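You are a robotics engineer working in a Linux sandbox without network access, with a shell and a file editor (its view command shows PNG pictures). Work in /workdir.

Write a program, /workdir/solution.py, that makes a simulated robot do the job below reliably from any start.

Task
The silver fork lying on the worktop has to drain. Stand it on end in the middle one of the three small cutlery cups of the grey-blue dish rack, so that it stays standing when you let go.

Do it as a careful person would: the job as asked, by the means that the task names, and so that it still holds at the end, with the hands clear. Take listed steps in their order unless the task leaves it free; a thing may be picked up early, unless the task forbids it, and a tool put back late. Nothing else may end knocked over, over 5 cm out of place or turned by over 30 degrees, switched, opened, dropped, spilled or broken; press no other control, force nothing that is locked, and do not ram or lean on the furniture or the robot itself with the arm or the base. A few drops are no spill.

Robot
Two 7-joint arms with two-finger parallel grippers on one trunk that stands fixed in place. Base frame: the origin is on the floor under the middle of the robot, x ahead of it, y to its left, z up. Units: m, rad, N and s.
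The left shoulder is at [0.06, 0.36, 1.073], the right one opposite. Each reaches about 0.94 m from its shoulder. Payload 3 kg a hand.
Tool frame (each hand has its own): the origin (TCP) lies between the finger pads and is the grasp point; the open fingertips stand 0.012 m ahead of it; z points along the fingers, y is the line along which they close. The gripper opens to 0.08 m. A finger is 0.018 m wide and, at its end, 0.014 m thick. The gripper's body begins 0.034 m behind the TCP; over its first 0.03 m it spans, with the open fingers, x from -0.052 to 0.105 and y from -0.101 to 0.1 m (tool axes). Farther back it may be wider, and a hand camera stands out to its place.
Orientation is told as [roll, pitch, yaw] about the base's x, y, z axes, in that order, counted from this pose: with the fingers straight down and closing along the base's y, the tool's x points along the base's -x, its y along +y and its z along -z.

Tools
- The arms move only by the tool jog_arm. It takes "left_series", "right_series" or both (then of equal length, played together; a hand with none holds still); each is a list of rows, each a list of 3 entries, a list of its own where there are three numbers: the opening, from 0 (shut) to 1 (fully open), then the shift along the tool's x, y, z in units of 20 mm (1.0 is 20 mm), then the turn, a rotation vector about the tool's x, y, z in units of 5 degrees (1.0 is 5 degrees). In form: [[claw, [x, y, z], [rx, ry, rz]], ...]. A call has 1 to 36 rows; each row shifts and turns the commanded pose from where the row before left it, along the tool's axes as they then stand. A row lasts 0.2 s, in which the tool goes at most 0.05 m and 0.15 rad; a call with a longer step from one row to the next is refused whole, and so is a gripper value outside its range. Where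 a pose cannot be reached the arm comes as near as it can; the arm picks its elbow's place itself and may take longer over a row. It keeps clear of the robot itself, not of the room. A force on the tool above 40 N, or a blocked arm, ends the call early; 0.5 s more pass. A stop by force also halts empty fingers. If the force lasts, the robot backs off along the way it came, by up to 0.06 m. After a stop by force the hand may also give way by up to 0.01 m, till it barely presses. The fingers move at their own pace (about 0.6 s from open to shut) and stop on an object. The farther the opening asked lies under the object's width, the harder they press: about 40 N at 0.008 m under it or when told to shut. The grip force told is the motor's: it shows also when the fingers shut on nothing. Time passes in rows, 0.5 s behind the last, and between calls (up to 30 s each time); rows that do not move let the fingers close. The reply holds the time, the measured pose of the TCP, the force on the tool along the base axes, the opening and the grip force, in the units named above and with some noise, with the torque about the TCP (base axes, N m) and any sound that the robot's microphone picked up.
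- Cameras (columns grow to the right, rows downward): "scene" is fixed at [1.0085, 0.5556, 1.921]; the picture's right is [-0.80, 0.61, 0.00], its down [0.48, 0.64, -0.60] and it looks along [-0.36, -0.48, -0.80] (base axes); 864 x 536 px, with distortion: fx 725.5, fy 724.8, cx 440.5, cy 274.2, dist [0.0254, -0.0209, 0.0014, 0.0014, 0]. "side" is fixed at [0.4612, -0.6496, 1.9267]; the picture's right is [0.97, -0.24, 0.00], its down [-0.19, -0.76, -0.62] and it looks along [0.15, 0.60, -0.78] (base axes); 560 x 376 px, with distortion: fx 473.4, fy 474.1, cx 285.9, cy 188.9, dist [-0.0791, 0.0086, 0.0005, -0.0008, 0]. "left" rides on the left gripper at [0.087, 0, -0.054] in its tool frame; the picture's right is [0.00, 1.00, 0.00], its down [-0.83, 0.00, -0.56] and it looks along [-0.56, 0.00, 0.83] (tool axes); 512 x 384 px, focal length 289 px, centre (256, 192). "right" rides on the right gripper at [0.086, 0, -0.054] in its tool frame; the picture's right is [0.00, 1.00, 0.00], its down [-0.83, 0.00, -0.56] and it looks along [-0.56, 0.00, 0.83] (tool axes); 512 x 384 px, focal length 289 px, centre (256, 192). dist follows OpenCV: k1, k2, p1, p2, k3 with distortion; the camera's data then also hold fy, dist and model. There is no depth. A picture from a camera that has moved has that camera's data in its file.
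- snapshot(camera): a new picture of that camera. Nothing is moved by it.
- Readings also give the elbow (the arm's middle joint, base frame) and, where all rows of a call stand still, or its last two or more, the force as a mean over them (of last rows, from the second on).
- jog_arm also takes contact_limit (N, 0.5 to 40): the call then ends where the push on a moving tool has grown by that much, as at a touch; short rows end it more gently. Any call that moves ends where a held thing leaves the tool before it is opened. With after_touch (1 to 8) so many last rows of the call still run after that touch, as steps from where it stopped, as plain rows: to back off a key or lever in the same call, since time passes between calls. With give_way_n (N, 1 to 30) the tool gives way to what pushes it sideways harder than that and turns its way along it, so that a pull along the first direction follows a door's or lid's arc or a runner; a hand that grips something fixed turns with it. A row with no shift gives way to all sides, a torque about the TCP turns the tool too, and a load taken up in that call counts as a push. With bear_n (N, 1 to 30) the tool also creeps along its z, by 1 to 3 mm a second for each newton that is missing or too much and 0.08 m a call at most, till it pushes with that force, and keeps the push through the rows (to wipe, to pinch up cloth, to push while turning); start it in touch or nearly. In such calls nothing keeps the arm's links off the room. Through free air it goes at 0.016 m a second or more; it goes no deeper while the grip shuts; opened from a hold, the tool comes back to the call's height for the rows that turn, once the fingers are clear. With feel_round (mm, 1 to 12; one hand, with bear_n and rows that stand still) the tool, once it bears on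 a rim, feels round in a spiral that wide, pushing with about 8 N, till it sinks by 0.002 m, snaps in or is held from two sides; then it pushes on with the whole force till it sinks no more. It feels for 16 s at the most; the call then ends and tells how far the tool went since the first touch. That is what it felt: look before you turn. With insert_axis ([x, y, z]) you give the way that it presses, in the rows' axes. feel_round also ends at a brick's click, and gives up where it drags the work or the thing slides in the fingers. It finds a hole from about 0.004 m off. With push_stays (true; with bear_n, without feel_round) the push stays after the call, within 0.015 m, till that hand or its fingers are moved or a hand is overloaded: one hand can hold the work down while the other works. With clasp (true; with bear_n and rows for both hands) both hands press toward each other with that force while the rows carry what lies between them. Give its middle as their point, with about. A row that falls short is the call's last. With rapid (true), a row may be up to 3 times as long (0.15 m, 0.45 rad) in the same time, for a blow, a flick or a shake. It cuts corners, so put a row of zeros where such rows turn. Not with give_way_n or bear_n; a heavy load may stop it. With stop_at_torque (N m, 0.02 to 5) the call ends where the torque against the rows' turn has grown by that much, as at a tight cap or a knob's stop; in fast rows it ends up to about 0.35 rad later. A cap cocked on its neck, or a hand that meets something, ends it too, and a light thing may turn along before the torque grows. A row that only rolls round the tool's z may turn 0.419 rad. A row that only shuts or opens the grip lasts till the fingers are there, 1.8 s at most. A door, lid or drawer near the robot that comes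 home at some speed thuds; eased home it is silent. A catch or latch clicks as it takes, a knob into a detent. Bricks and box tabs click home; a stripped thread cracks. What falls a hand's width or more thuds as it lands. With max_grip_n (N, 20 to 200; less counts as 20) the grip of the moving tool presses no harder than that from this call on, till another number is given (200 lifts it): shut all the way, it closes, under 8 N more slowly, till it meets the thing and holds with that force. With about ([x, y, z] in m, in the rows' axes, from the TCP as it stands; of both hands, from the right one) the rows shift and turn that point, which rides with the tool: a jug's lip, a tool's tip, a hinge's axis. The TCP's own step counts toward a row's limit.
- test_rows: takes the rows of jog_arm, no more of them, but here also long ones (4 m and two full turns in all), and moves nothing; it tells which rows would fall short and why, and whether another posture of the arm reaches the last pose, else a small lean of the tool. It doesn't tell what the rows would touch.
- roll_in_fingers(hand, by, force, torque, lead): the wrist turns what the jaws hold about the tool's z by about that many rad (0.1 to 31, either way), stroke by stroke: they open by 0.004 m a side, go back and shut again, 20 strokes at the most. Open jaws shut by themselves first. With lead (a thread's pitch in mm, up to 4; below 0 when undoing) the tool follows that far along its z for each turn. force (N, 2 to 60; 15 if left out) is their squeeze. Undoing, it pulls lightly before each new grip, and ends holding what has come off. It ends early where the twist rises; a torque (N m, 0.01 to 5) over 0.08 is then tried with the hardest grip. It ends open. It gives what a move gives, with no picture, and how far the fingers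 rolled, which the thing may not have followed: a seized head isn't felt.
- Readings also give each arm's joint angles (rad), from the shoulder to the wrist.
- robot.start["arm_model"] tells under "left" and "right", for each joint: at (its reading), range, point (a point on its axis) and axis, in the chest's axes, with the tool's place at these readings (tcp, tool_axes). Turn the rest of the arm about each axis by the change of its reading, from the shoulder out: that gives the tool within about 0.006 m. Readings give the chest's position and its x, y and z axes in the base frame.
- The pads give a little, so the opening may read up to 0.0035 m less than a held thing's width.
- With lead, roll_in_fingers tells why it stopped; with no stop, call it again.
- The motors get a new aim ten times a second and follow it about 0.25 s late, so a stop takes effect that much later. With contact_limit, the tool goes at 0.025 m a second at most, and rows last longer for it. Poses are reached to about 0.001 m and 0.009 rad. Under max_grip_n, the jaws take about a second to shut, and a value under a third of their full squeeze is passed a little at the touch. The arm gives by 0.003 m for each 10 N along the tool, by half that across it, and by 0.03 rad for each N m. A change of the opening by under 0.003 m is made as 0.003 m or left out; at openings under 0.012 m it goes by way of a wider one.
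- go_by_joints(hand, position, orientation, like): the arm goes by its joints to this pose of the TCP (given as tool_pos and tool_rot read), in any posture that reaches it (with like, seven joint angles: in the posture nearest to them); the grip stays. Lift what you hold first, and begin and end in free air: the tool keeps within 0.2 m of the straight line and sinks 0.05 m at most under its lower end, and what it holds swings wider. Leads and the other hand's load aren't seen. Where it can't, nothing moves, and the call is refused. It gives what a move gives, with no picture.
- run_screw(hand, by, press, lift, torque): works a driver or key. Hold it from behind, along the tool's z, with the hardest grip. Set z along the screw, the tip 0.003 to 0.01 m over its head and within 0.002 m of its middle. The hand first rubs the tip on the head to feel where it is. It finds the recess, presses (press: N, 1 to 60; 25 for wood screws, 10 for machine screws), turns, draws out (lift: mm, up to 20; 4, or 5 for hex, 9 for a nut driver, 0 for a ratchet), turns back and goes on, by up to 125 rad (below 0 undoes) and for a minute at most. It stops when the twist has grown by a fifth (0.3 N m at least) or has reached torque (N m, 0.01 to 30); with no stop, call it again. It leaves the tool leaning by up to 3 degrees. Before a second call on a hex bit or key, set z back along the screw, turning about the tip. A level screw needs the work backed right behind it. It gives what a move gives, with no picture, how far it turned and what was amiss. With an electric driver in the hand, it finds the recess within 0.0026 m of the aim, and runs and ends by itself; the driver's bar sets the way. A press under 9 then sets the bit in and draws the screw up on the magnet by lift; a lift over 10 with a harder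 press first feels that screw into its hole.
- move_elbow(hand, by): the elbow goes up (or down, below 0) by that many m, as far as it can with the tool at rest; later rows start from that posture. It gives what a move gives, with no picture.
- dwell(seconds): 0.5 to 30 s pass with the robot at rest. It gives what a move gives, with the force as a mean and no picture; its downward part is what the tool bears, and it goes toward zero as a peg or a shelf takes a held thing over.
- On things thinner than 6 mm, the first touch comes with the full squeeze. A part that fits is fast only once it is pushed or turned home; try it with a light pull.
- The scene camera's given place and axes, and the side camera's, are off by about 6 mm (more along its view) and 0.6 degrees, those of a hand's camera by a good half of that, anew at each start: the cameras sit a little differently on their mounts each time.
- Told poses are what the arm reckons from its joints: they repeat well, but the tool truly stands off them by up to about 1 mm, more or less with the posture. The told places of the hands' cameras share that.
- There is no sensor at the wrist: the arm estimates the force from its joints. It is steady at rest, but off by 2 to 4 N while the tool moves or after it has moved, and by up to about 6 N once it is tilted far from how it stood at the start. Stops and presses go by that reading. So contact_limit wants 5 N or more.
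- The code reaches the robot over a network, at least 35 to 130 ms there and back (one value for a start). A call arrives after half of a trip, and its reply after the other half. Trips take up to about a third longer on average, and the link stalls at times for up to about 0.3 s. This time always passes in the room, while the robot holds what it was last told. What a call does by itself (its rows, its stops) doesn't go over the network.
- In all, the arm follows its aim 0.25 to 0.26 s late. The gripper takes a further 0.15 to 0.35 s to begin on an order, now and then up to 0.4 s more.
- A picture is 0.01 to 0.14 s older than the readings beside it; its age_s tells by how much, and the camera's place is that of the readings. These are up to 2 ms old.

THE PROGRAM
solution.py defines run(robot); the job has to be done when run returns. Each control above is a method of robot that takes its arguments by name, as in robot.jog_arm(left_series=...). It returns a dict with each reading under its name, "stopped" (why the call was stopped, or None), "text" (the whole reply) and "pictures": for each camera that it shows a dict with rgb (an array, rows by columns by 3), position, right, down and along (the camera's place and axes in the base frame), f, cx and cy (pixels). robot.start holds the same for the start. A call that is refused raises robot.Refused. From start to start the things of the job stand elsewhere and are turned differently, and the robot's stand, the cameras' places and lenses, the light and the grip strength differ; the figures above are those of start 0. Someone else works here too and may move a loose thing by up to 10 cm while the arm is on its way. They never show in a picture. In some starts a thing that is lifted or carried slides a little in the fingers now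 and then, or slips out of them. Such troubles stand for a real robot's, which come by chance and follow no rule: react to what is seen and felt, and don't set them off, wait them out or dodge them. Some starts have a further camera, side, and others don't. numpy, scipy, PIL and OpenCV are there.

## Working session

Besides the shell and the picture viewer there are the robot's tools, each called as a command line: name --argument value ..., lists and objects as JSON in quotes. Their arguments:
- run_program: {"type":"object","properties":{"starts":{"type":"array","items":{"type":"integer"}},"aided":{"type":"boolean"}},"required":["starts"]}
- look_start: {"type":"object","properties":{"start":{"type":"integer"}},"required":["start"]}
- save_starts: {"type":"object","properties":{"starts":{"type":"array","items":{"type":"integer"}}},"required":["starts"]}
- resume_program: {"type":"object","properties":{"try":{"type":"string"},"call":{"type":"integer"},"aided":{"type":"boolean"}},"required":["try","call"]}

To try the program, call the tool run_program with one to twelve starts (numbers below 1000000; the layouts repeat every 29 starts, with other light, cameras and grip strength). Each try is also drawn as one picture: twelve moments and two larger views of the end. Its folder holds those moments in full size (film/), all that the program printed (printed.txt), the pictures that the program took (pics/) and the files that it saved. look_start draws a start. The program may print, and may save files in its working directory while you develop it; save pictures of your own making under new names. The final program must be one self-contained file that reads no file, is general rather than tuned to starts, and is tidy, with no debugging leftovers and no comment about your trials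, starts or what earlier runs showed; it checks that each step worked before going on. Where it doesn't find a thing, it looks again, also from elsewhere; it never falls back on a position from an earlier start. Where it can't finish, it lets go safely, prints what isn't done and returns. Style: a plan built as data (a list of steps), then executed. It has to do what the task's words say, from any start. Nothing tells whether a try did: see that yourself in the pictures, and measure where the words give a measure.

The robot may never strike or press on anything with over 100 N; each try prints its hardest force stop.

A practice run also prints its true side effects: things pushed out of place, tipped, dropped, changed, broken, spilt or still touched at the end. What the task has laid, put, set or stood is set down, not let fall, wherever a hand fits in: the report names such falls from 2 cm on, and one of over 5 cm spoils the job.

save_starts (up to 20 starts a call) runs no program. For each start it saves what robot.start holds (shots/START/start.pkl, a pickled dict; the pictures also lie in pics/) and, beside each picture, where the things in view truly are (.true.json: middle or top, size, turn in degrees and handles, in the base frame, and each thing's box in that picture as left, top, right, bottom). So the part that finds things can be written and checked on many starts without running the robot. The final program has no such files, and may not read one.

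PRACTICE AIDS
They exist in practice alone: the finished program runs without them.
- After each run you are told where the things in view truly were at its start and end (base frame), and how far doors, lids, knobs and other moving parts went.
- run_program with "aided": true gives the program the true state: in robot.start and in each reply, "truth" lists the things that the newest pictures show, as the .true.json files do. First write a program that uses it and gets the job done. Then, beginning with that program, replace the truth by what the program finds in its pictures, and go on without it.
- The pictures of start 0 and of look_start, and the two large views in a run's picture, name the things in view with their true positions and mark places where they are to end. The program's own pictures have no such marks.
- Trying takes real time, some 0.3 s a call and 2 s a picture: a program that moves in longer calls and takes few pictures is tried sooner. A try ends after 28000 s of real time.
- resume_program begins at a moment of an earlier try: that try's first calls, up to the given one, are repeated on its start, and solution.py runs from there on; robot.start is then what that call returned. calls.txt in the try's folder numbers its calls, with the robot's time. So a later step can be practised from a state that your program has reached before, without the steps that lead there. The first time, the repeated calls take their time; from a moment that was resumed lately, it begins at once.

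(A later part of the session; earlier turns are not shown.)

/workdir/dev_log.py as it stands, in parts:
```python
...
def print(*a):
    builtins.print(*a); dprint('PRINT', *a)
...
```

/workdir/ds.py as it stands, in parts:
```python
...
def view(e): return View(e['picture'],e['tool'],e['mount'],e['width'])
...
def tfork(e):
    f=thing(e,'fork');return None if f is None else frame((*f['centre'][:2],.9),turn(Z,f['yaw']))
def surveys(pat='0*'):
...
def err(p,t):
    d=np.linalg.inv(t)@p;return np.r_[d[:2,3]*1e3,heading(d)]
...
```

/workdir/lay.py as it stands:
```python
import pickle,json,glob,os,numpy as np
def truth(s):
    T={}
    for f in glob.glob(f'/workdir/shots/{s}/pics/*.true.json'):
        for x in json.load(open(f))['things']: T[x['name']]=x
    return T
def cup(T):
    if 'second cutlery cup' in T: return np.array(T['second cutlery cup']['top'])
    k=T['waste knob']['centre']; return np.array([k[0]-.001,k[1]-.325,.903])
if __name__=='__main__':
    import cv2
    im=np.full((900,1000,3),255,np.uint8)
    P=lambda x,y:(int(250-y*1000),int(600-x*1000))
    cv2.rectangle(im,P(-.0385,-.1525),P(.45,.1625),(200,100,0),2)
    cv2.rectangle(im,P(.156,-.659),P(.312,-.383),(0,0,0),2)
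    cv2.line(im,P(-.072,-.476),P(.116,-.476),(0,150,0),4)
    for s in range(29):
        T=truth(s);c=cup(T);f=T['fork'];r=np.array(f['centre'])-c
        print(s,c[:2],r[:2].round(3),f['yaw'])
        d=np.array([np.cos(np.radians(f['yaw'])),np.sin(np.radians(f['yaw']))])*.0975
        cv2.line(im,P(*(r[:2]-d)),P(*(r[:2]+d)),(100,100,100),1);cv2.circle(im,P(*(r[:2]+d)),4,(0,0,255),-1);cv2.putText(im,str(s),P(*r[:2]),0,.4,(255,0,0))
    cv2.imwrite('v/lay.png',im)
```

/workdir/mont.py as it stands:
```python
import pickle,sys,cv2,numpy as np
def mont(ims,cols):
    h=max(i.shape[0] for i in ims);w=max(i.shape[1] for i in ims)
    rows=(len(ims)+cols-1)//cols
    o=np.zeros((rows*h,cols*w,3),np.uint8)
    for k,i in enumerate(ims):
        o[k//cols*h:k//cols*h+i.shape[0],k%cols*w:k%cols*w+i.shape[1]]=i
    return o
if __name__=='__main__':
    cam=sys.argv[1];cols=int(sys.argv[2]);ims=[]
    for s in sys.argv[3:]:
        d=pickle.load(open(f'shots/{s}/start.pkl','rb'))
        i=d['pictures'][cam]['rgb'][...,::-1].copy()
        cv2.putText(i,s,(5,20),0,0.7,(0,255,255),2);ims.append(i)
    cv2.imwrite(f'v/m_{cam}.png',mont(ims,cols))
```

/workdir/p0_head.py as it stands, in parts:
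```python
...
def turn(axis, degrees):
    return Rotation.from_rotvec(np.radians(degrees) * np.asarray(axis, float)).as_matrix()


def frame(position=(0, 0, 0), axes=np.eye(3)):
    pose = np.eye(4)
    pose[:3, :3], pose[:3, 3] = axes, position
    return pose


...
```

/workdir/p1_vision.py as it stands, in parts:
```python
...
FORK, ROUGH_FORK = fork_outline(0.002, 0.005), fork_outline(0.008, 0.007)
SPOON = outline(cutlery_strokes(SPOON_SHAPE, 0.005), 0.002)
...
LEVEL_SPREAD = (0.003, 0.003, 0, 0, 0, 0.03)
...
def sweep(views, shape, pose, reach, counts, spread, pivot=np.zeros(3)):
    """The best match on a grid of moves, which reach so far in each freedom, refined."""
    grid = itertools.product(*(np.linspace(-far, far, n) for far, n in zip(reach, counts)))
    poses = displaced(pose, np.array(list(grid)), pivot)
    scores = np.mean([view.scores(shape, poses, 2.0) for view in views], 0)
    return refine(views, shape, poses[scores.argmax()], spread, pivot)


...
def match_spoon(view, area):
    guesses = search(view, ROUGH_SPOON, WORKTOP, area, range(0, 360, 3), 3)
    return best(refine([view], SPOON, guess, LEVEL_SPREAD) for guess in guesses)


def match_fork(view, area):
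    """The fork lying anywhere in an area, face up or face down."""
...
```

```bash
cd /workdir && ls runs runs/009* | head -60; cat runs/009_start34/dev.txt 2>/dev/null | cut -c1-220 | head -120; python lay.py
```

```text
runs:
003_start4
004_start4
005_start11
006_start11
007_start15
007_start3
008_start13
008_start2
008_start4
009_start32
009_start34
009_start37
009_start38
009_start40
009_start45
009_start49
009_start55

runs/009_start32:
calls.txt
dev.txt
film
film.png
log.pkl
pics
printed.txt
solution.py

runs/009_start34:
calls.txt
dev.txt
film
film.png
log.pkl
pics
printed.txt
solution.py

runs/009_start37:
calls.txt
dev.txt
film
film.png
log.pkl
pics
printed.txt
solution.py

runs/009_start38:
calls.txt
dev.txt
film
film.png
log.pkl
pics
printed.txt
solution.py

runs/009_start40:
STEP find_rack []
   t=2.0 go l [0.607, 0.2, 1.2268] [0.0, 0.0, 0.002] q [0.18, 0.03, 0.11, 1.63, -0.0, 1.48, 0.29] dq 0.11 F [-0.4, 1.6, 0.9] w 0.0799  
   look 0 left {'centre': [0.773, -0.094, 0.911], 'yaw': -67.0, 'tilt': 0, 'foot_top_z': [0.9, 0.922]}
STEP watch_cup []
   t=5.2 go l [0.5889, 0.2602, 1.1989] [-0.15, -0.185, -0.55] q [0.11, -0.15, 0.0, 1.94, 0.22, 1.25, -0.51] dq 0.05 F [0.0, 1.3, 0.9] w 0.0799  
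   t=6.9 go l [0.5707, 0.3197, 1.1721] [0.002, -0.487, -1.051] q [0.19, -0.29, -0.22, 2.21, 0.43, 1.01, -1.26] dq 0.01 F [0.1, 1.3, -0.7] w 0.0799  
   look 1 left {'centre': [0.773, -0.094, 0.911], 'yaw': -67.0, 'tilt': 0, 'foot_top_z': [0.9, 0.922]}
STEP survey []
   t=8.1 go r [0.5465, -0.1518, 1.2141] [-0.004, -0.201, -0.002] q [0.24, -0.22, 0.18, 2.0, -0.05, 1.18, 0.43] dq 0.01 F [-0.2, 0.8, -0.3] w 0.0799  
   look 2 right {'centre': [0.773, -0.094, 0.911], 'yaw': -67.0, 'tilt': 0, 'foot_top_z': [0.9, 0.922]}
   t=9.8 go r [0.621, -0.1315, 1.1261] [0.001, 0.103, -0.002] q [0.33, 0.21, 0.05, 1.64, 0.03, 1.39, 0.38] dq 0.01 F [1.8, 1.0, 2.9] w 0.0799  
   look 3 right {'centre': [0.773, -0.094, 0.911], 'yaw': -67.0, 'tilt': 0, 'foot_top_z': [0.9, 0.922]}
   t=11.6 go r [0.6208, -0.1926, 1.1551] [0.0, -0.001, 0.613] q [0.24, 0.07, 0.05, 1.76, -0.0, 1.31, -0.32] dq 0.03 F [1.9, 1.1, 0.6] w 0.0799  
   look 4 right {'centre': [0.773, -0.094, 0.911], 'yaw': -67.0, 'tilt': 0, 'foot_top_z': [0.9, 0.922]}
STEP open_to [np.float64(0.0248)]
   t=15.2 jog r [0.6208, -0.1924, 1.1549] [0.002, -0.002, 0.611] q [0.24, 0.07, 0.05, 1.76, -0.0, 1.31, -0.32]  F [2.8, 1.7, 0.4] w 0.0251  
STEP travel ['right', [0.46, 0.8, -0.03, 1.11, -0.25, 1.26, -1.45]]
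   t=16.9 go r [0.6935, -0.134, 1.0688] [-0.066, 0.1, 1.285] q [0.34, 0.39, 0.04, 1.53, -0.14, 1.23, -0.86] dq 0.02 F [0.1, -0.5, 2.1] w 0.0251  
   t=18.4 go r [0.7656, -0.0753, 0.9844] [-0.004, 0.26, 1.976] q [0.45, 0.79, -0.01, 1.11, -0.27, 1.25, -1.45] dq 0.02 F [-0.2, -0.3, 1.0] w 0.0251  
STEP close_in [Grip(along=-0.02, facing=1, tilt=15), 0.02]
   look 5 right {'centre': [0.773, -0.094, 0.911], 'yaw': -67.0, 'tilt': 0, 'foot_top_z': [0.9, 0.922]}
   t=21.0 jog r [0.7646, -0.076, 0.9331] [0.005, 0.264, 1.969] q [0.45, 0.84, -0.01, 1.16, -0.28, 1.17, -1.42]  F [-1.6, -0.1, 0.6] w 0.0251  
STEP close_in [Grip(along=-0.02, facing=1, tilt=15), 0.006]
   look 6 right {'centre': [0.773, -0.094, 0.911], 'yaw': -67.0, 'tilt': 0, 'foot_top_z': [0.9, 0.922]}
   t=22.2 jog r [0.7649, -0.0757, 0.9206] [0.004, 0.264, 1.969] q [0.45, 0.86, -0.01, 1.16, -0.28, 1.15, -1.41]  F [0.0, 1.1, 1.8] w 0.0251  
STEP feel_for_worktop []
   t=24.8 jog r [0.765, -0.0753, 0.9141] [0.004, 0.264, 1.969] q [0.45, 0.87, -0.01, 1.17, -0.28, 1.14, -1.4]  F [0.5, -0.9, 2.5] w 0.0251 stopped in row 10 (right hand): the force on the tool changed by as much as was a
   t=25.6 jog r [0.765, -0.0753, 0.9141] [0.004, 0.264, 1.969] q [0.45, 0.87, -0.01, 1.17, -0.28, 1.14, -1.4]  F [0.4, -0.9, 2.4] w 0.0251  
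STEP take_hold [Grip(along=-0.02, facing=1, tilt=15)]
   look 7 right {'centre': [0.773, -0.094, 0.911], 'yaw': -67.0, 'tilt': 0, 'foot_top_z': [0.9, 0.922]}
   t=27.2 jog r [0.765, -0.0753, 0.9141] [0.0, 0.256, 1.969] q [0.44, 0.86, -0.0, 1.17, -0.28, 1.13, -1.41]  F [1.6, 1.0, 2.3] w 0.0078  
STEP rise [0.035]
   t=28.3 jog r [0.7646, -0.0758, 0.9498] [0.003, 0.262, 1.971] q [0.44, 0.83, -0.0, 1.14, -0.28, 1.2, -1.42]  F [0.3, -1.0, -2.6] w 0.0078  
STEP travel ['right', [0.3, 0.41, 0.13, 1.85, -0.4, 0.9, -1.43]]
   t=29.8 go r [0.7022, -0.105, 0.9891] [0.001, 0.26, 2.018] q [0.37, 0.52, 0.09, 1.56, -0.34, 1.09, -1.41] dq 0.01 F [-0.1, 0.7, -0.2] w 0.0078  
   t=31.0 go r [0.6606, -0.1351, 0.9489] [0.0, 0.262, 2.093] q [0.3, 0.41, 0.13, 1.85, -0.4, 0.9, -1.42] dq 0.00 F [2.7, 1.7, 1.2] w 0.0078  
STEP lay_down []
   t=33.3 jog r [0.6603, -0.1343, 0.9152] [0.0, 0.264, 2.093] q [0.3, 0.46, 0.12, 1.87, -0.43, 0.84, -1.4]  F [1.3, -1.5, 0.4] w 0.0078  
STEP let_go []
   t=34.9 jog r [0.6603, -0.1343, 0.9152] [0.0, 0.264, 2.093] q [0.3, 0.46, 0.12, 1.87, -0.43, 0.84, -1.4]  F [1.2, -1.5, 0.8] w 0.0316  
STEP rise [0.07]
   t=36.4 jog r [0.6607, -0.1343, 0.9855] [0.0, 0.264, 2.095] q [0.29, 0.36, 0.14, 1.83, -0.38, 0.97, -1.45]  F [1.3, -1.2, 0.9] w 0.0316  
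STEP survey []
   t=38.5 go r [0.6033, -0.1433, 1.1005] [-0.204, 0.016, 1.028] q [0.33, 0.04, 0.1, 1.98, -0.21, 1.03, -0.5] dq 0.07 F [3.2, 0.3, 0.2] w 0.0316  
   t=40.5 go r [0.5461, -0.152, 1.2146] [0.0, -0.213, 0.0] q [0.3, -0.23, 0.12, 2.0, -0.06, 1.17, 0.44] dq 0.05 F [2.4, 1.3, 1.4] w 0.0316  
   look 8 right {'centre': [0.671, -0.152, 0.911], 'yaw': -60.0, 'tilt': 0, 'foot_top_z': [0.9, 0.922]}
   t=42.0 go r [0.6206, -0.1318, 1.1262] [0.0, 0.105, 0.002] q [0.28, 0.21, 0.1, 1.64, 0.02, 1.39, 0.38] dq 0.06 F [0.0, -2.1, 1.7] w 0.0316  
   look 9 right {'centre': [0.671, -0.152, 0.911], 'yaw': -60.0, 'tilt': 0, 'foot_top_z': [0.9, 0.922]}
   t=43.9 go r [0.6216, -0.192, 1.1554] [0.005, 0.0, 0.613] q [0.2, 0.08, 0.1, 1.76, -0.0, 1.31, -0.32] dq 0.08 F [-0.1, 1.0, -0.1] w 0.0316  
   look 10 right {'centre': [0.671, -0.152, 0.911], 'yaw': -60.0, 'tilt': 0, 'foot_top_z': [0.9, 0.922]}
STEP open_to [np.float64(0.025799999999999997)]
   t=45.4 jog r [0.6217, -0.1921, 1.1555] [0.005, 0.0, 0.611] q [0.2, 0.08, 0.1, 1.76, -0.0, 1.31, -0.32]  F [0.0, 1.0, -0.2] w 0.0257  
STEP travel ['right', [0.5, 0.37, -0.01, 1.83, -0.62, 1.02, -1.25]]
   t=47.4 go r [0.656, -0.1258, 0.9846] [0.002, 0.521, 2.096] q [0.48, 0.37, 0.01, 1.83, -0.63, 1.02, -1.24] dq 0.02 F [0.9, 1.7, 2.1] w 0.0257  
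STEP close_in [Grip(along=-0.03, facing=1, tilt=30), 0.02]
   look 11 right {'centre': [0.647, -0.11, 0.911], 'yaw': -60.0, 'tilt': 0, 'foot_top_z': [0.9, 0.922]}
PRINT the fork has moved
   look 12 right {'centre': [0.644, -0.106, 0.911], 'yaw': -60.0, 'tilt': 0, 'foot_top_z': [0.9, 0.922]}
   look 13 left {'centre': [0.641, -0.101, 0.911], 'yaw': -60.0, 'tilt': 0, 'foot_top_z': [0.9, 0.922]}
   t=49.0 jog r [0.6559, -0.1264, 0.985] [-0.002, 0.522, 2.092] q [0.48, 0.37, 0.01, 1.83, -0.63, 1.02, -1.24]  F [-0.7, 1.5, 2.3] w 0.0397  
   t=50.3 jog r [0.656, -0.1258, 1.0447] [-0.002, 0.52, 2.094] q [0.48, 0.3, 0.02, 1.78, -0.59, 1.13, -1.31]  F [1.9, -0.1, -1.2] w 0.0397  
STEP survey []
   t=52.3 go r [0.6009, -0.139, 1.1292] [-0.295, 0.085, 1.01] q [0.48, 0.03, -0.0, 1.92, -0.33, 1.13, -0.42] dq 0.11 F [0.0, -0.3, 0.9] w 0.0397  
   t=54.2 go r [0.5462, -0.1519, 1.2148] [0.004, -0.212, 0.0] q [0.27, -0.23, 0.15, 2.0, -0.05, 1.17, 0.43] dq 0.01 F [1.4, -0.7, 0.5] w 0.0397  
   look 14 right {'centre': [0.635, -0.09, 0.911], 'yaw': -60.0, 'tilt': 0, 'foot_top_z': [0.9, 0.922]}
   t=55.8 go r [0.6212, -0.1321, 1.1261] [0.0, 0.103, 0.001] q [0.33, 0.21, 0.05, 1.64, 0.03, 1.39, 0.37] dq 0.01 F [0.8, -1.8, 2.7] w 0.0397  
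   look 15 right {'centre': [0.635, -0.09, 0.911], 'yaw': -60.0, 'tilt': 0, 'foot_top_z': [0.9, 0.922]}
   t=57.6 go r [0.6214, -0.1927, 1.1554] [0.002, 0.0, 0.609] q [0.25, 0.08, 0.04, 1.76, -0.0, 1.31, -0.32] dq 0.03 F [-1.4, 0.0, 0.2] w 0.0397  
   look 16 right {'centre': [0.635, -0.09, 0.911], 'yaw': -60.0, 'tilt': 0, 'foot_top_z': [0.9, 0.922]}
STEP open_to [np.float64(0.0248)]
   t=60.6 jog r [0.6214, -0.1923, 1.1551] [0.002, 0.002, 0.607] q [0.25, 0.08, 0.04, 1.76, -0.0, 1.31, -0.31]  F [-0.7, 1.3, 1.0] w 0.0246  
STEP travel ['right', [0.41, 0.36, -0.0, 1.81, 0.31, 1.02, 1.29]]
   t=62.4 go r [0.6236, -0.1328, 1.0692] [0.11, 0.094, -0.194] q [0.3, 0.19, 0.05, 1.82, 0.14, 1.15, 0.48] dq 0.02 F [-0.3, -1.2, -0.3] w 0.0246  
   t=64.2 go r [0.6245, -0.0722, 0.9841] [0.0, 0.26, -1.049] q [0.39, 0.36, 0.02, 1.81, 0.3, 1.02, 1.3] dq 0.02 F [1.1, -0.5, 1.7] w 0.0246  
STEP close_in [Grip(along=-0.02, facing=-1, tilt=15), 0.02]
   look 17 right {'centre': [0.635, -0.09, 0.911], 'yaw': -60.0, 'tilt': 0, 'foot_top_z': [0.9, 0.922]}
   t=66.8 jog r [0.6249, -0.0726, 0.9338] [0.0, 0.26, -1.045] q [0.39, 0.43, 0.03, 1.84, 0.31, 0.92, 1.26]  F [3.4, 0.8, 2.4] w 0.0246  
STEP close_in [Grip(along=-0.02, facing=-1, tilt=15), 0.006]
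   look 18 right {'centre': [0.635, -0.09, 0.911], 'yaw': -60.0, 'tilt': 0, 'foot_top_z': [0.9, 0.922]}
   t=68.0 jog r [0.6257, -0.0726, 0.9202] [0.0, 0.26, -1.045] q [0.39, 0.45, 0.03, 1.85, 0.32, 0.9, 1.25]  F [-0.2, 0.3, 2.4] w 0.0246  
STEP feel_for_worktop []
   t=70.6 jog r [0.6255, -0.0727, 0.9142] [0.0, 0.26, -1.045] q [0.39, 0.46, 0.03, 1.85, 0.32, 0.88, 1.25]  F [1.8, -0.8, 2.6] w 0.0246 stopped in row 10 (right hand): the force on the tool changed by as much as was aske
   t=71.4 jog r [0.6255, -0.0727, 0.9142] [0.0, 0.26, -1.045] q [0.39, 0.46, 0.03, 1.85, 0.32, 0.88, 1.25]  F [1.8, -0.8, 2.3] w 0.0246  
STEP take_hold [Grip(along=-0.02, facing=-1, tilt=15)]
   look 19 right {'centre': [0.635, -0.09, 0.911], 'yaw': -60.0, 'tilt': 0, 'foot_top_z': [0.9, 0.922]}
   t=73.0 jog r [0.6255, -0.0727, 0.9142] [0.0, 0.26, -1.045] q [0.39, 0.46, 0.03, 1.85, 0.32, 0.88, 1.25]  F [1.7, -0.1, 2.2] w 0.0078  
STEP rise [0.035]
   t=74.1 jog r [0.6257, -0.0726, 0.9496] [0.0, 0.26, -1.045] q [0.39, 0.41, 0.03, 1.83, 0.31, 0.95, 1.27]  F [1.3, 0.3, -0.5] w 0.0078  
STEP travel ['right', [0.42, 0.45, -0.13, 1.77, 0.37, 1.02, 1.13]]
   t=75.1 go r [0.6605, -0.1341, 0.9488] [0.0, 0.262, -1.045] q [0.4, 0.45, -0.12, 1.77, 0.36, 1.02, 1.14] dq 0.01 F [-1.4, -1.5, 0.7] w 0.0078  
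STEP lay_down []
   t=77.5 jog r [0.6607, -0.1347, 0.9154] [0.0, 0.262, -1.045] q [0.4, 0.49, -0.11, 1.79, 0.38, 0.96, 1.12]  F [0.6, -2.5, 1.4] w 0.0078  
STEP let_go []
   t=78.8 jog r [0.6608, -0.1347, 0.9155] [0.0, 0.26, -1.045] q [0.4, 0.49, -0.11, 1.79, 0.38, 0.96, 1.12]  F [0.7, -2.4, 1.7] w 0.0316  
STEP rise [0.07]
   t=80.3 jog r [0.6608, -0.1349, 0.9856] [0.0, 0.26, -1.045] q [0.4, 0.4, -0.12, 1.74, 0.34, 1.09, 1.16]  F [-0.7, 0.1, 1.1] w 0.0316  
STEP survey []
   t=82.1 go r [0.5454, -0.1521, 1.2143] [-0.002, -0.215, 0.004] q [0.31, -0.23, 0.11, 2.01, -0.07, 1.16, 0.44] dq 0.01 F [1.4, 0.1, -1.3] w 0.0316  
   look 20 right {'centre': [0.671, -0.152, 0.911], 'yaw': -60.0, 'tilt': 0, 'foot_top_z': [0.9, 0.922]}
   t=83.9 go r [0.6212, -0.1315, 1.1257] [0.0, 0.107, 0.002] q [0.29, 0.21, 0.09, 1.63, 0.02, 1.4, 0.38] dq 0.05 F [0.5, -1.9, 1.8] w 0.0316  
   look 21 right {'centre': [0.671, -0.152, 0.911], 'yaw': -60.0, 'tilt': 0, 'foot_top_z': [0.9, 0.922]}
   t=85.7 go r [0.621, -0.1924, 1.1548] [0.002, -0.002, 0.609] q [0.21, 0.07, 0.09, 1.76, -0.0, 1.31, -0.32] dq 0.07 F [-0.1, 1.3, -0.2] w 0.0316  
   look 22 right {'centre': [0.671, -0.152, 0.911], 'yaw': -60.0, 'tilt': 0, 'foot_top_z': [0.9, 0.922]}
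STEP open_to [np.float64(0.025799999999999997)]
   t=87.4 jog r [0.6212, -0.1923, 1.1553] [0.002, -0.002, 0.613] q [0.21, 0.07, 0.09, 1.76, -0.0, 1.31, -0.32]  F [-1.1, 0.9, 0.5] w 0.0257  
STEP travel ['right', [0.5, 0.37, -0.01, 1.83, -0.62, 1.02, -1.25]]
   t=89.4 go r [0.656, -0.1262, 0.9847] [0.0, 0.527, 2.094] q [0.5, 0.37, -0.01, 1.83, -0.63, 1.02, -1.24] dq 0.00 F [1.1, -2.2, -0.4] w 0.0257  
STEP close_in [Grip(along=-0.03, facing=1, tilt=30), 0.02]
   look 23 right {'centre': [0.671, -0.152, 0.911], 'yaw': -60.0, 'tilt': 0, 'foot_top_z': [0.9, 0.922]}
   t=92.0 jog r [0.6561, -0.126, 0.9344] [-0.002, 0.525, 2.091] q [0.5, 0.44, -0.02, 1.85, -0.66, 0.94, -1.18]  F [0.9, -1.5, 0.8] w 0.0257  
STEP close_in [Grip(along=-0.03, facing=1, tilt=30), 0.006]
   look 24 right {'centre': [0.671, -0.152, 0.911], 'yaw': -60.0, 'tilt': 0, 'foot_top_z': [0.9, 0.922]}
   t=93.1 jog r [0.656, -0.1259, 0.9214] [0.007, 0.52, 2.103] q [0.5, 0.46, -0.02, 1.85, -0.66, 0.92, -1.18]  F [2.0, -0.7, 1.1] w 0.0257  
STEP feel_for_worktop []
   t=95.7 jog r [0.6556, -0.1253, 0.9151] [0.002, 0.52, 2.102] q [0.5, 0.47, -0.02, 1.86, -0.67, 0.91, -1.17]  F [0.5, -0.2, 2.4] w 0.0257 stopped in row 10 (right hand): the force on the tool changed by as much as was a
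   t=96.4 jog r [0.6557, -0.1255, 0.9151] [0.003, 0.52, 2.102] q [0.5, 0.47, -0.02, 1.86, -0.67, 0.91, -1.17]  F [0.5, -0.2, 2.4] w 0.0257  
STEP take_hold [Grip(along=-0.03, facing=1, tilt=30)]
   look 25 right {'centre': [0.671, -0.152, 0.911], 'yaw': -60.0, 'tilt': 0, 'foot_top_z': [0.9, 0.922]}
   t=98.2 jog r [0.6558, -0.1258, 0.9163] [0.003, 0.522, 2.102] q [0.5, 0.47, -0.02, 1.86, -0.67, 0.91, -1.17]  F [0.2, 0.2, 2.0] w 0.0081  
STEP rise [0.035]
0 [0.748 0.176] [-0.034 -0.304] 91.0
1 [0.648 0.226] [-0.037 -0.266] 124.0
2 [0.698 0.176] [-0.032 -0.392] 176.0
3 [0.648 0.226] [ 0.013 -0.217] -12.0
4 [0.698 0.176] [ 0.006 -0.315] 103.0
5 [0.648 0.176] [ 0.125 -0.27 ] -67.0
6 [0.748 0.176] [ 0.12  -0.298] -14.0
7 [0.698 0.176] [ 0.102 -0.249] 41.0
8 [0.698 0.226] [-0.021 -0.22 ] -159.0
9 [0.698 0.126] [ 0.029 -0.385] -158.0
10 [0.648 0.226] [ 0.001 -0.299] -81.0
11 [0.648 0.226] [ 0.061 -0.276] -23.0
12 [0.698 0.176] [ 0.046 -0.344] 25.0
13 [0.698 0.176] [ 0.034 -0.361] 12.0
14 [0.648 0.176] [-0.06  -0.271] -81.0
15 [0.648 0.226] [ 0.21  -0.342] -171.0
16 [0.698 0.226] [ 0.085 -0.311] -107.0
17 [0.748 0.226] [ 0.008 -0.319] -10.0
18 [0.698 0.176] [-0.049 -0.302] 129.0
19 [0.698 0.126] [ 0.041 -0.397] -162.0
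20 [0.698 0.176] [ 0.12  -0.295] 153.0
21 [0.648 0.126] [ 0.006 -0.333] -59.0
22 [0.748 0.176] [-0.041 -0.342] 76.0
23 [0.698 0.176] [-0.04  -0.271] -35.0
24 [0.648 0.176] [ 0.078 -0.328] 177.0
25 [0.648 0.126] [-0.041 -0.313] -71.0
26 [0.698 0.126] [ 0.002 -0.277] -64.0
27 [0.648 0.176] [ 0.093 -0.346] 71.0
28 [0.698 0.176] [-0.034 -0.3  ] 89.0
```

View /workdir/start0/pics/000_scene.png

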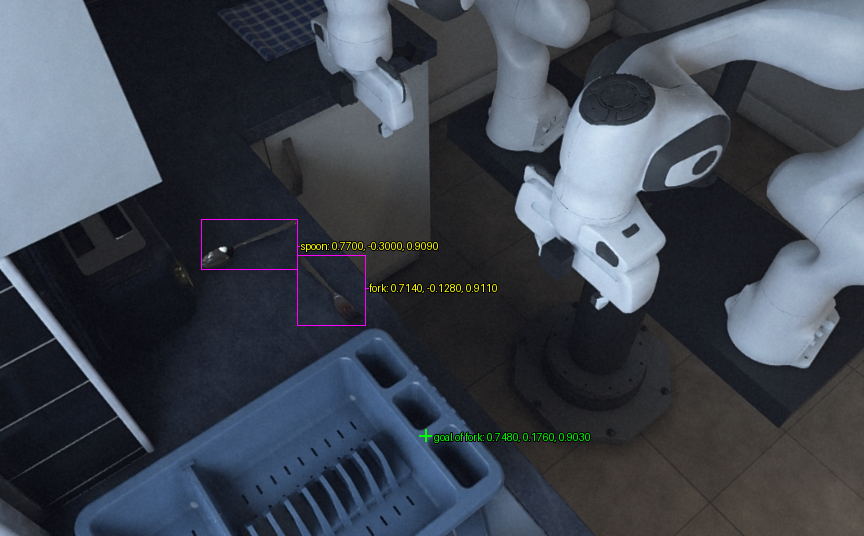

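```bash
cd /workdir && cat > t13.py <<'E'
from ds import *
for n,k,S in surveys():
    e=S[1];v=view(e);F=tfork(e);x,y=e['room']['rack'][:2,3]
    if F is None: continue
    SP=frame((x+.022,y-.476,.9))
    def bestat(shape,P):
        return max(sweep([v],shape,P@frame(axes=turn(Z,a)),(.02,.004,0,0,0,.04),(11,5,1,1,1,5),LEVEL_SPREAD).score for a in (0,180))
    t=time.time();ms=match_spoon(v,(x-.14,x+.32,y-.62,y-.14));t1=time.time();mf=match_fork(v,(x-.14,x+.32,y-.62,y-.14));t2=time.time()
    print(n,k,'at fork: F %.2f S %.2f | at spoon: F %.2f S %.2f'%(bestat(FORK,F),bestat(SPOON,F),bestat(FORK,SP),bestat(SPOON,SP)),'ms %.2f'%ms.score,err(ms.pose,SP),'mf %.2f'%mf.score,err(mf.pose,F),'%.1f %.1f'%(t1-t,t2-t1))
E
python t13.py; head -c 1500 runs/009_start34/calls.txt
```

```text
008_start13 2 at fork: F 0.77 S 0.51 | at spoon: F 0.33 S 0.59 ms 0.59 [ 1.2  0.1 -0.7] mf 0.77 [-2.8  0.3  0. ] 2.0 5.0
008_start13 8 at fork: F 0.69 S 0.47 | at spoon: F 0.31 S 0.60 ms 0.60 [ 0.6  0.5 -0.7] mf 0.69 [-4.  -0.2 -0.2] 2.1 5.1
008_start2 2 at fork: F 0.77 S 0.47 | at spoon: F 0.32 S 0.61 ms 0.61 [ 1.  -1.1 -0.8] mf 0.77 [-0.5 -0.6 -0.6] 2.0 5.0
008_start2 11 at fork: F 0.76 S 0.47 | at spoon: F 0.31 S 0.61 ms 0.61 [ 0.7 -1.  -0.9] mf 0.76 [-0.5 -0.8 -0.2] 2.0 5.1
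008_start4 2 at fork: F 0.72 S 0.50 | at spoon: F 0.31 S 0.58 ms 0.58 [-2.6  1.2 -1. ] mf 0.72 [-0.6 -1.  -0.2] 2.0 4.9
009_start32 2 at fork: F 0.69 S 0.49 | at spoon: F 0.34 S 0.56 ms 0.56 [ 1.1  1.2 -1.1] mf 0.70 [-0.1 -1.3 -0.1] 1.7 5.1
009_start32 8 at fork: F 0.71 S 0.49 | at spoon: F 0.34 S 0.57 ms 0.57 [ 0.8  0.5 -1.1] mf 0.71 [-1.7 -1.   0.1] 2.3 5.1
009_start34 2 at fork: F 0.66 S 0.57 | at spoon: F 0.33 S 0.57 ms 0.57 [ 3.3 -2.8 -1.1] mf 0.66 [0.6 2.  0. ] 1.9 4.7
009_start34 8 at fork: F 0.77 S 0.51 | at spoon: F 0.32 S 0.61 ms 0.61 [ 2.6 -2.8 -1.3] mf 0.77 [0.2 1.2 0.4] 2.2 5.3
009_start34 14 at fork: F 0.77 S 0.53 | at spoon: F 0.33 S 0.59 ms 0.59 [ 3.5 -2.9 -1.2] mf 0.77 [-0.3  0.8  0.4] 2.2 5.3
009_start34 20 at fork: F 0.77 S 0.52 | at spoon: F 0.31 S 0.57 ms 0.57 [ 1.6 -3.1 -0.8] mf 0.77 [0.2 1.2 0.1] 2.2 4.7
009_start37 2 at fork: F 0.79 S 0.49 | at spoon: F 0.34 S 0.55 ms 0.56 [-3.8 -1.2 -0.1] mf 0.79 [0.6 1.6 0.2] 2.2 4.0
009_start37 8 at fork: F 0.63 S 0.45 | at spoon: F 0.31 S 0.53 ms 0.53 [-4.  -0.3  0.1] mf 0.63 [-0.2 -0.5  0.4] 1.7 4.7
009_start38 2 at fork: F 0.68 S 0.50 | at spoon: F 0.33 S 0.53 ms 0.53 [-4.2 -4.  -0.4] mf 0.68 [ 0.5 -0.7  1.2] 2.0 4.8
009_start38 8 at fork: F 0.67 S 0.43 | at spoon: F 0.32 S 0.52 ms 0.52 [ 2.8 -5.1 -1.5] mf 0.67 [-0.1 -2.1  0.1] 1.9 4.7
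009_start38 17 at fork: F 0.71 S 0.51 | at spoon: F 0.31 S 0.53 ms 0.53 [-5.5 -4.1 -0.3] mf 0.71 [ 1.2 -1.2 -0.6] 2.0 4.7
009_start40 2 at fork: F 0.63 S 0.48 | at spoon: F 0.31 S 0.57 ms 0.57 [-6.  -0.3 -0.4] mf 0.63 [-1.6 -0.  -0.5] 2.0 5.0
009_start40 8 at fork: F 0.67 S 0.45 | at spoon: F 0.31 S 0.58 ms 0.58 [ 1.3 -1.1 -0.9] mf 0.67 [-2.1 -0.3 -0.3] 2.0 4.6
009_start45 2 at fork: F 0.61 S 0.49 | at spoon: F 0.28 S 0.53 ms 0.53 [ 2.2  2.  -1. ] mf 0.62 [-2.2  0.3 -0.1] 1.8 4.4
009_start45 8 at fork: F 0.60 S 0.42 | at spoon: F 0.28 S 0.56 ms 0.56 [ 3.5  2.4 -1.1] mf 0.60 [-2.9  0.3 -0.1] 1.8 4.6
009_start49 2 at fork: F 0.56 S 0.44 | at spoon: F 0.26 S 0.57 ms 0.57 [-0.4 -1.1 -0.9] mf 0.56 [-1.4  1.3 -0.4] 2.1 5.0
009_start49 10 at fork: F 0.43 S 0.43 | at spoon: F 0.30 S 0.57 ms 0.57 [ 0.7 -0.9 -1.2] mf 0.43 [-3.   1.9  1. ] 1.9 4.6
009_start49 16 at fork: F 0.66 S 0.45 | at spoon: F 0.30 S 0.57 ms 0.57 [ 0.6 -1.1 -1.2] mf 0.66 [-1.2 -1.1 -0.6] 1.2 3.2
009_start55 2 at fork: F 0.79 S 0.52 | at spoon: F 0.33 S 0.64 ms 0.64 [ 1.1  0.3 -0.7] mf 0.79 [-0.8 -0.6  0.2] 1.8 3.1
1 2.0 s go_by_joints
2 2.0 s snapshot
3 5.2 s go_by_joints
4 6.9 s go_by_joints
5 7.0 s snapshot
6 8.1 s go_by_joints
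7 8.2 s snapshot
8 9.8 s go_by_joints
9 9.9 s snapshot
10 11.6 s go_by_joints
11 11.7 s snapshot
12 15.2 s jog_arm
13 16.9 s go_by_joints
14 18.4 s go_by_joints
15 18.4 s snapshot
16 21.0 s jog_arm
17 21.1 s snapshot
18 22.2 s jog_arm
19 24.8 s jog_arm
20 25.6 s jog_arm
21 25.6 s snapshot
22 27.2 s jog_arm
23 28.3 s jog_arm
24 29.8 s go_by_joints
25 31.0 s go_by_joints
26 33.3 s jog_arm
27 34.9 s jog_arm
28 36.4 s jog_arm
29 38.5 s go_by_joints
30 40.5 s go_by_joints
31 40.5 s snapshot
32 42.0 s go_by_joints
33 42.1 s snapshot
34 43.9 s go_by_joints
35 43.9 s snapshot
36 45.4 s jog_arm
37 47.4 s go_by_joints
38 47.4 s snapshot
39 47.5 s snapshot
40 47.6 s snapshot
41 49.0 s jog_arm
42 50.3 s jog_arm
43 52.3 s go_by_joints
44 54.2 s go_by_joints
45 54.2 s snapshot
46 55.8 s go_by_joints
47 55.8 s snapshot
48 57.6 s go_by_joints
49 57.6 s snapshot
50 60.6 s jog_arm
51 62.4 s go_by_joints
52 64.2 s go_by_joints
53 64.2 s snapshot
54 66.8 s jog_arm
55 66.9 s snapshot
56 68.0 s jog_arm
57 70.6 s jog_arm
58 71.4 s jog_arm
59 71.4 s snapshot
60 73.0 s jog_arm
61 74.1 s jog_arm
62 75.1 s go_by_joints
63 77.5 s jog_arm
64 78.8 s jog_arm
65 80.3 s jog_arm
66 82.1 s go_by_joints
67 82.2 s snapshot
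68 83.9 s go_by_joints
69 83.9 s snapshot
70 85.7 s go_by_joints
71 85.7 s snapshot
72 87.4 s jog_arm
73 89.4 s go_by_joints
74 89.4 s snapshot
75 92.0 s jog_arm
76 92.0 s snap
```

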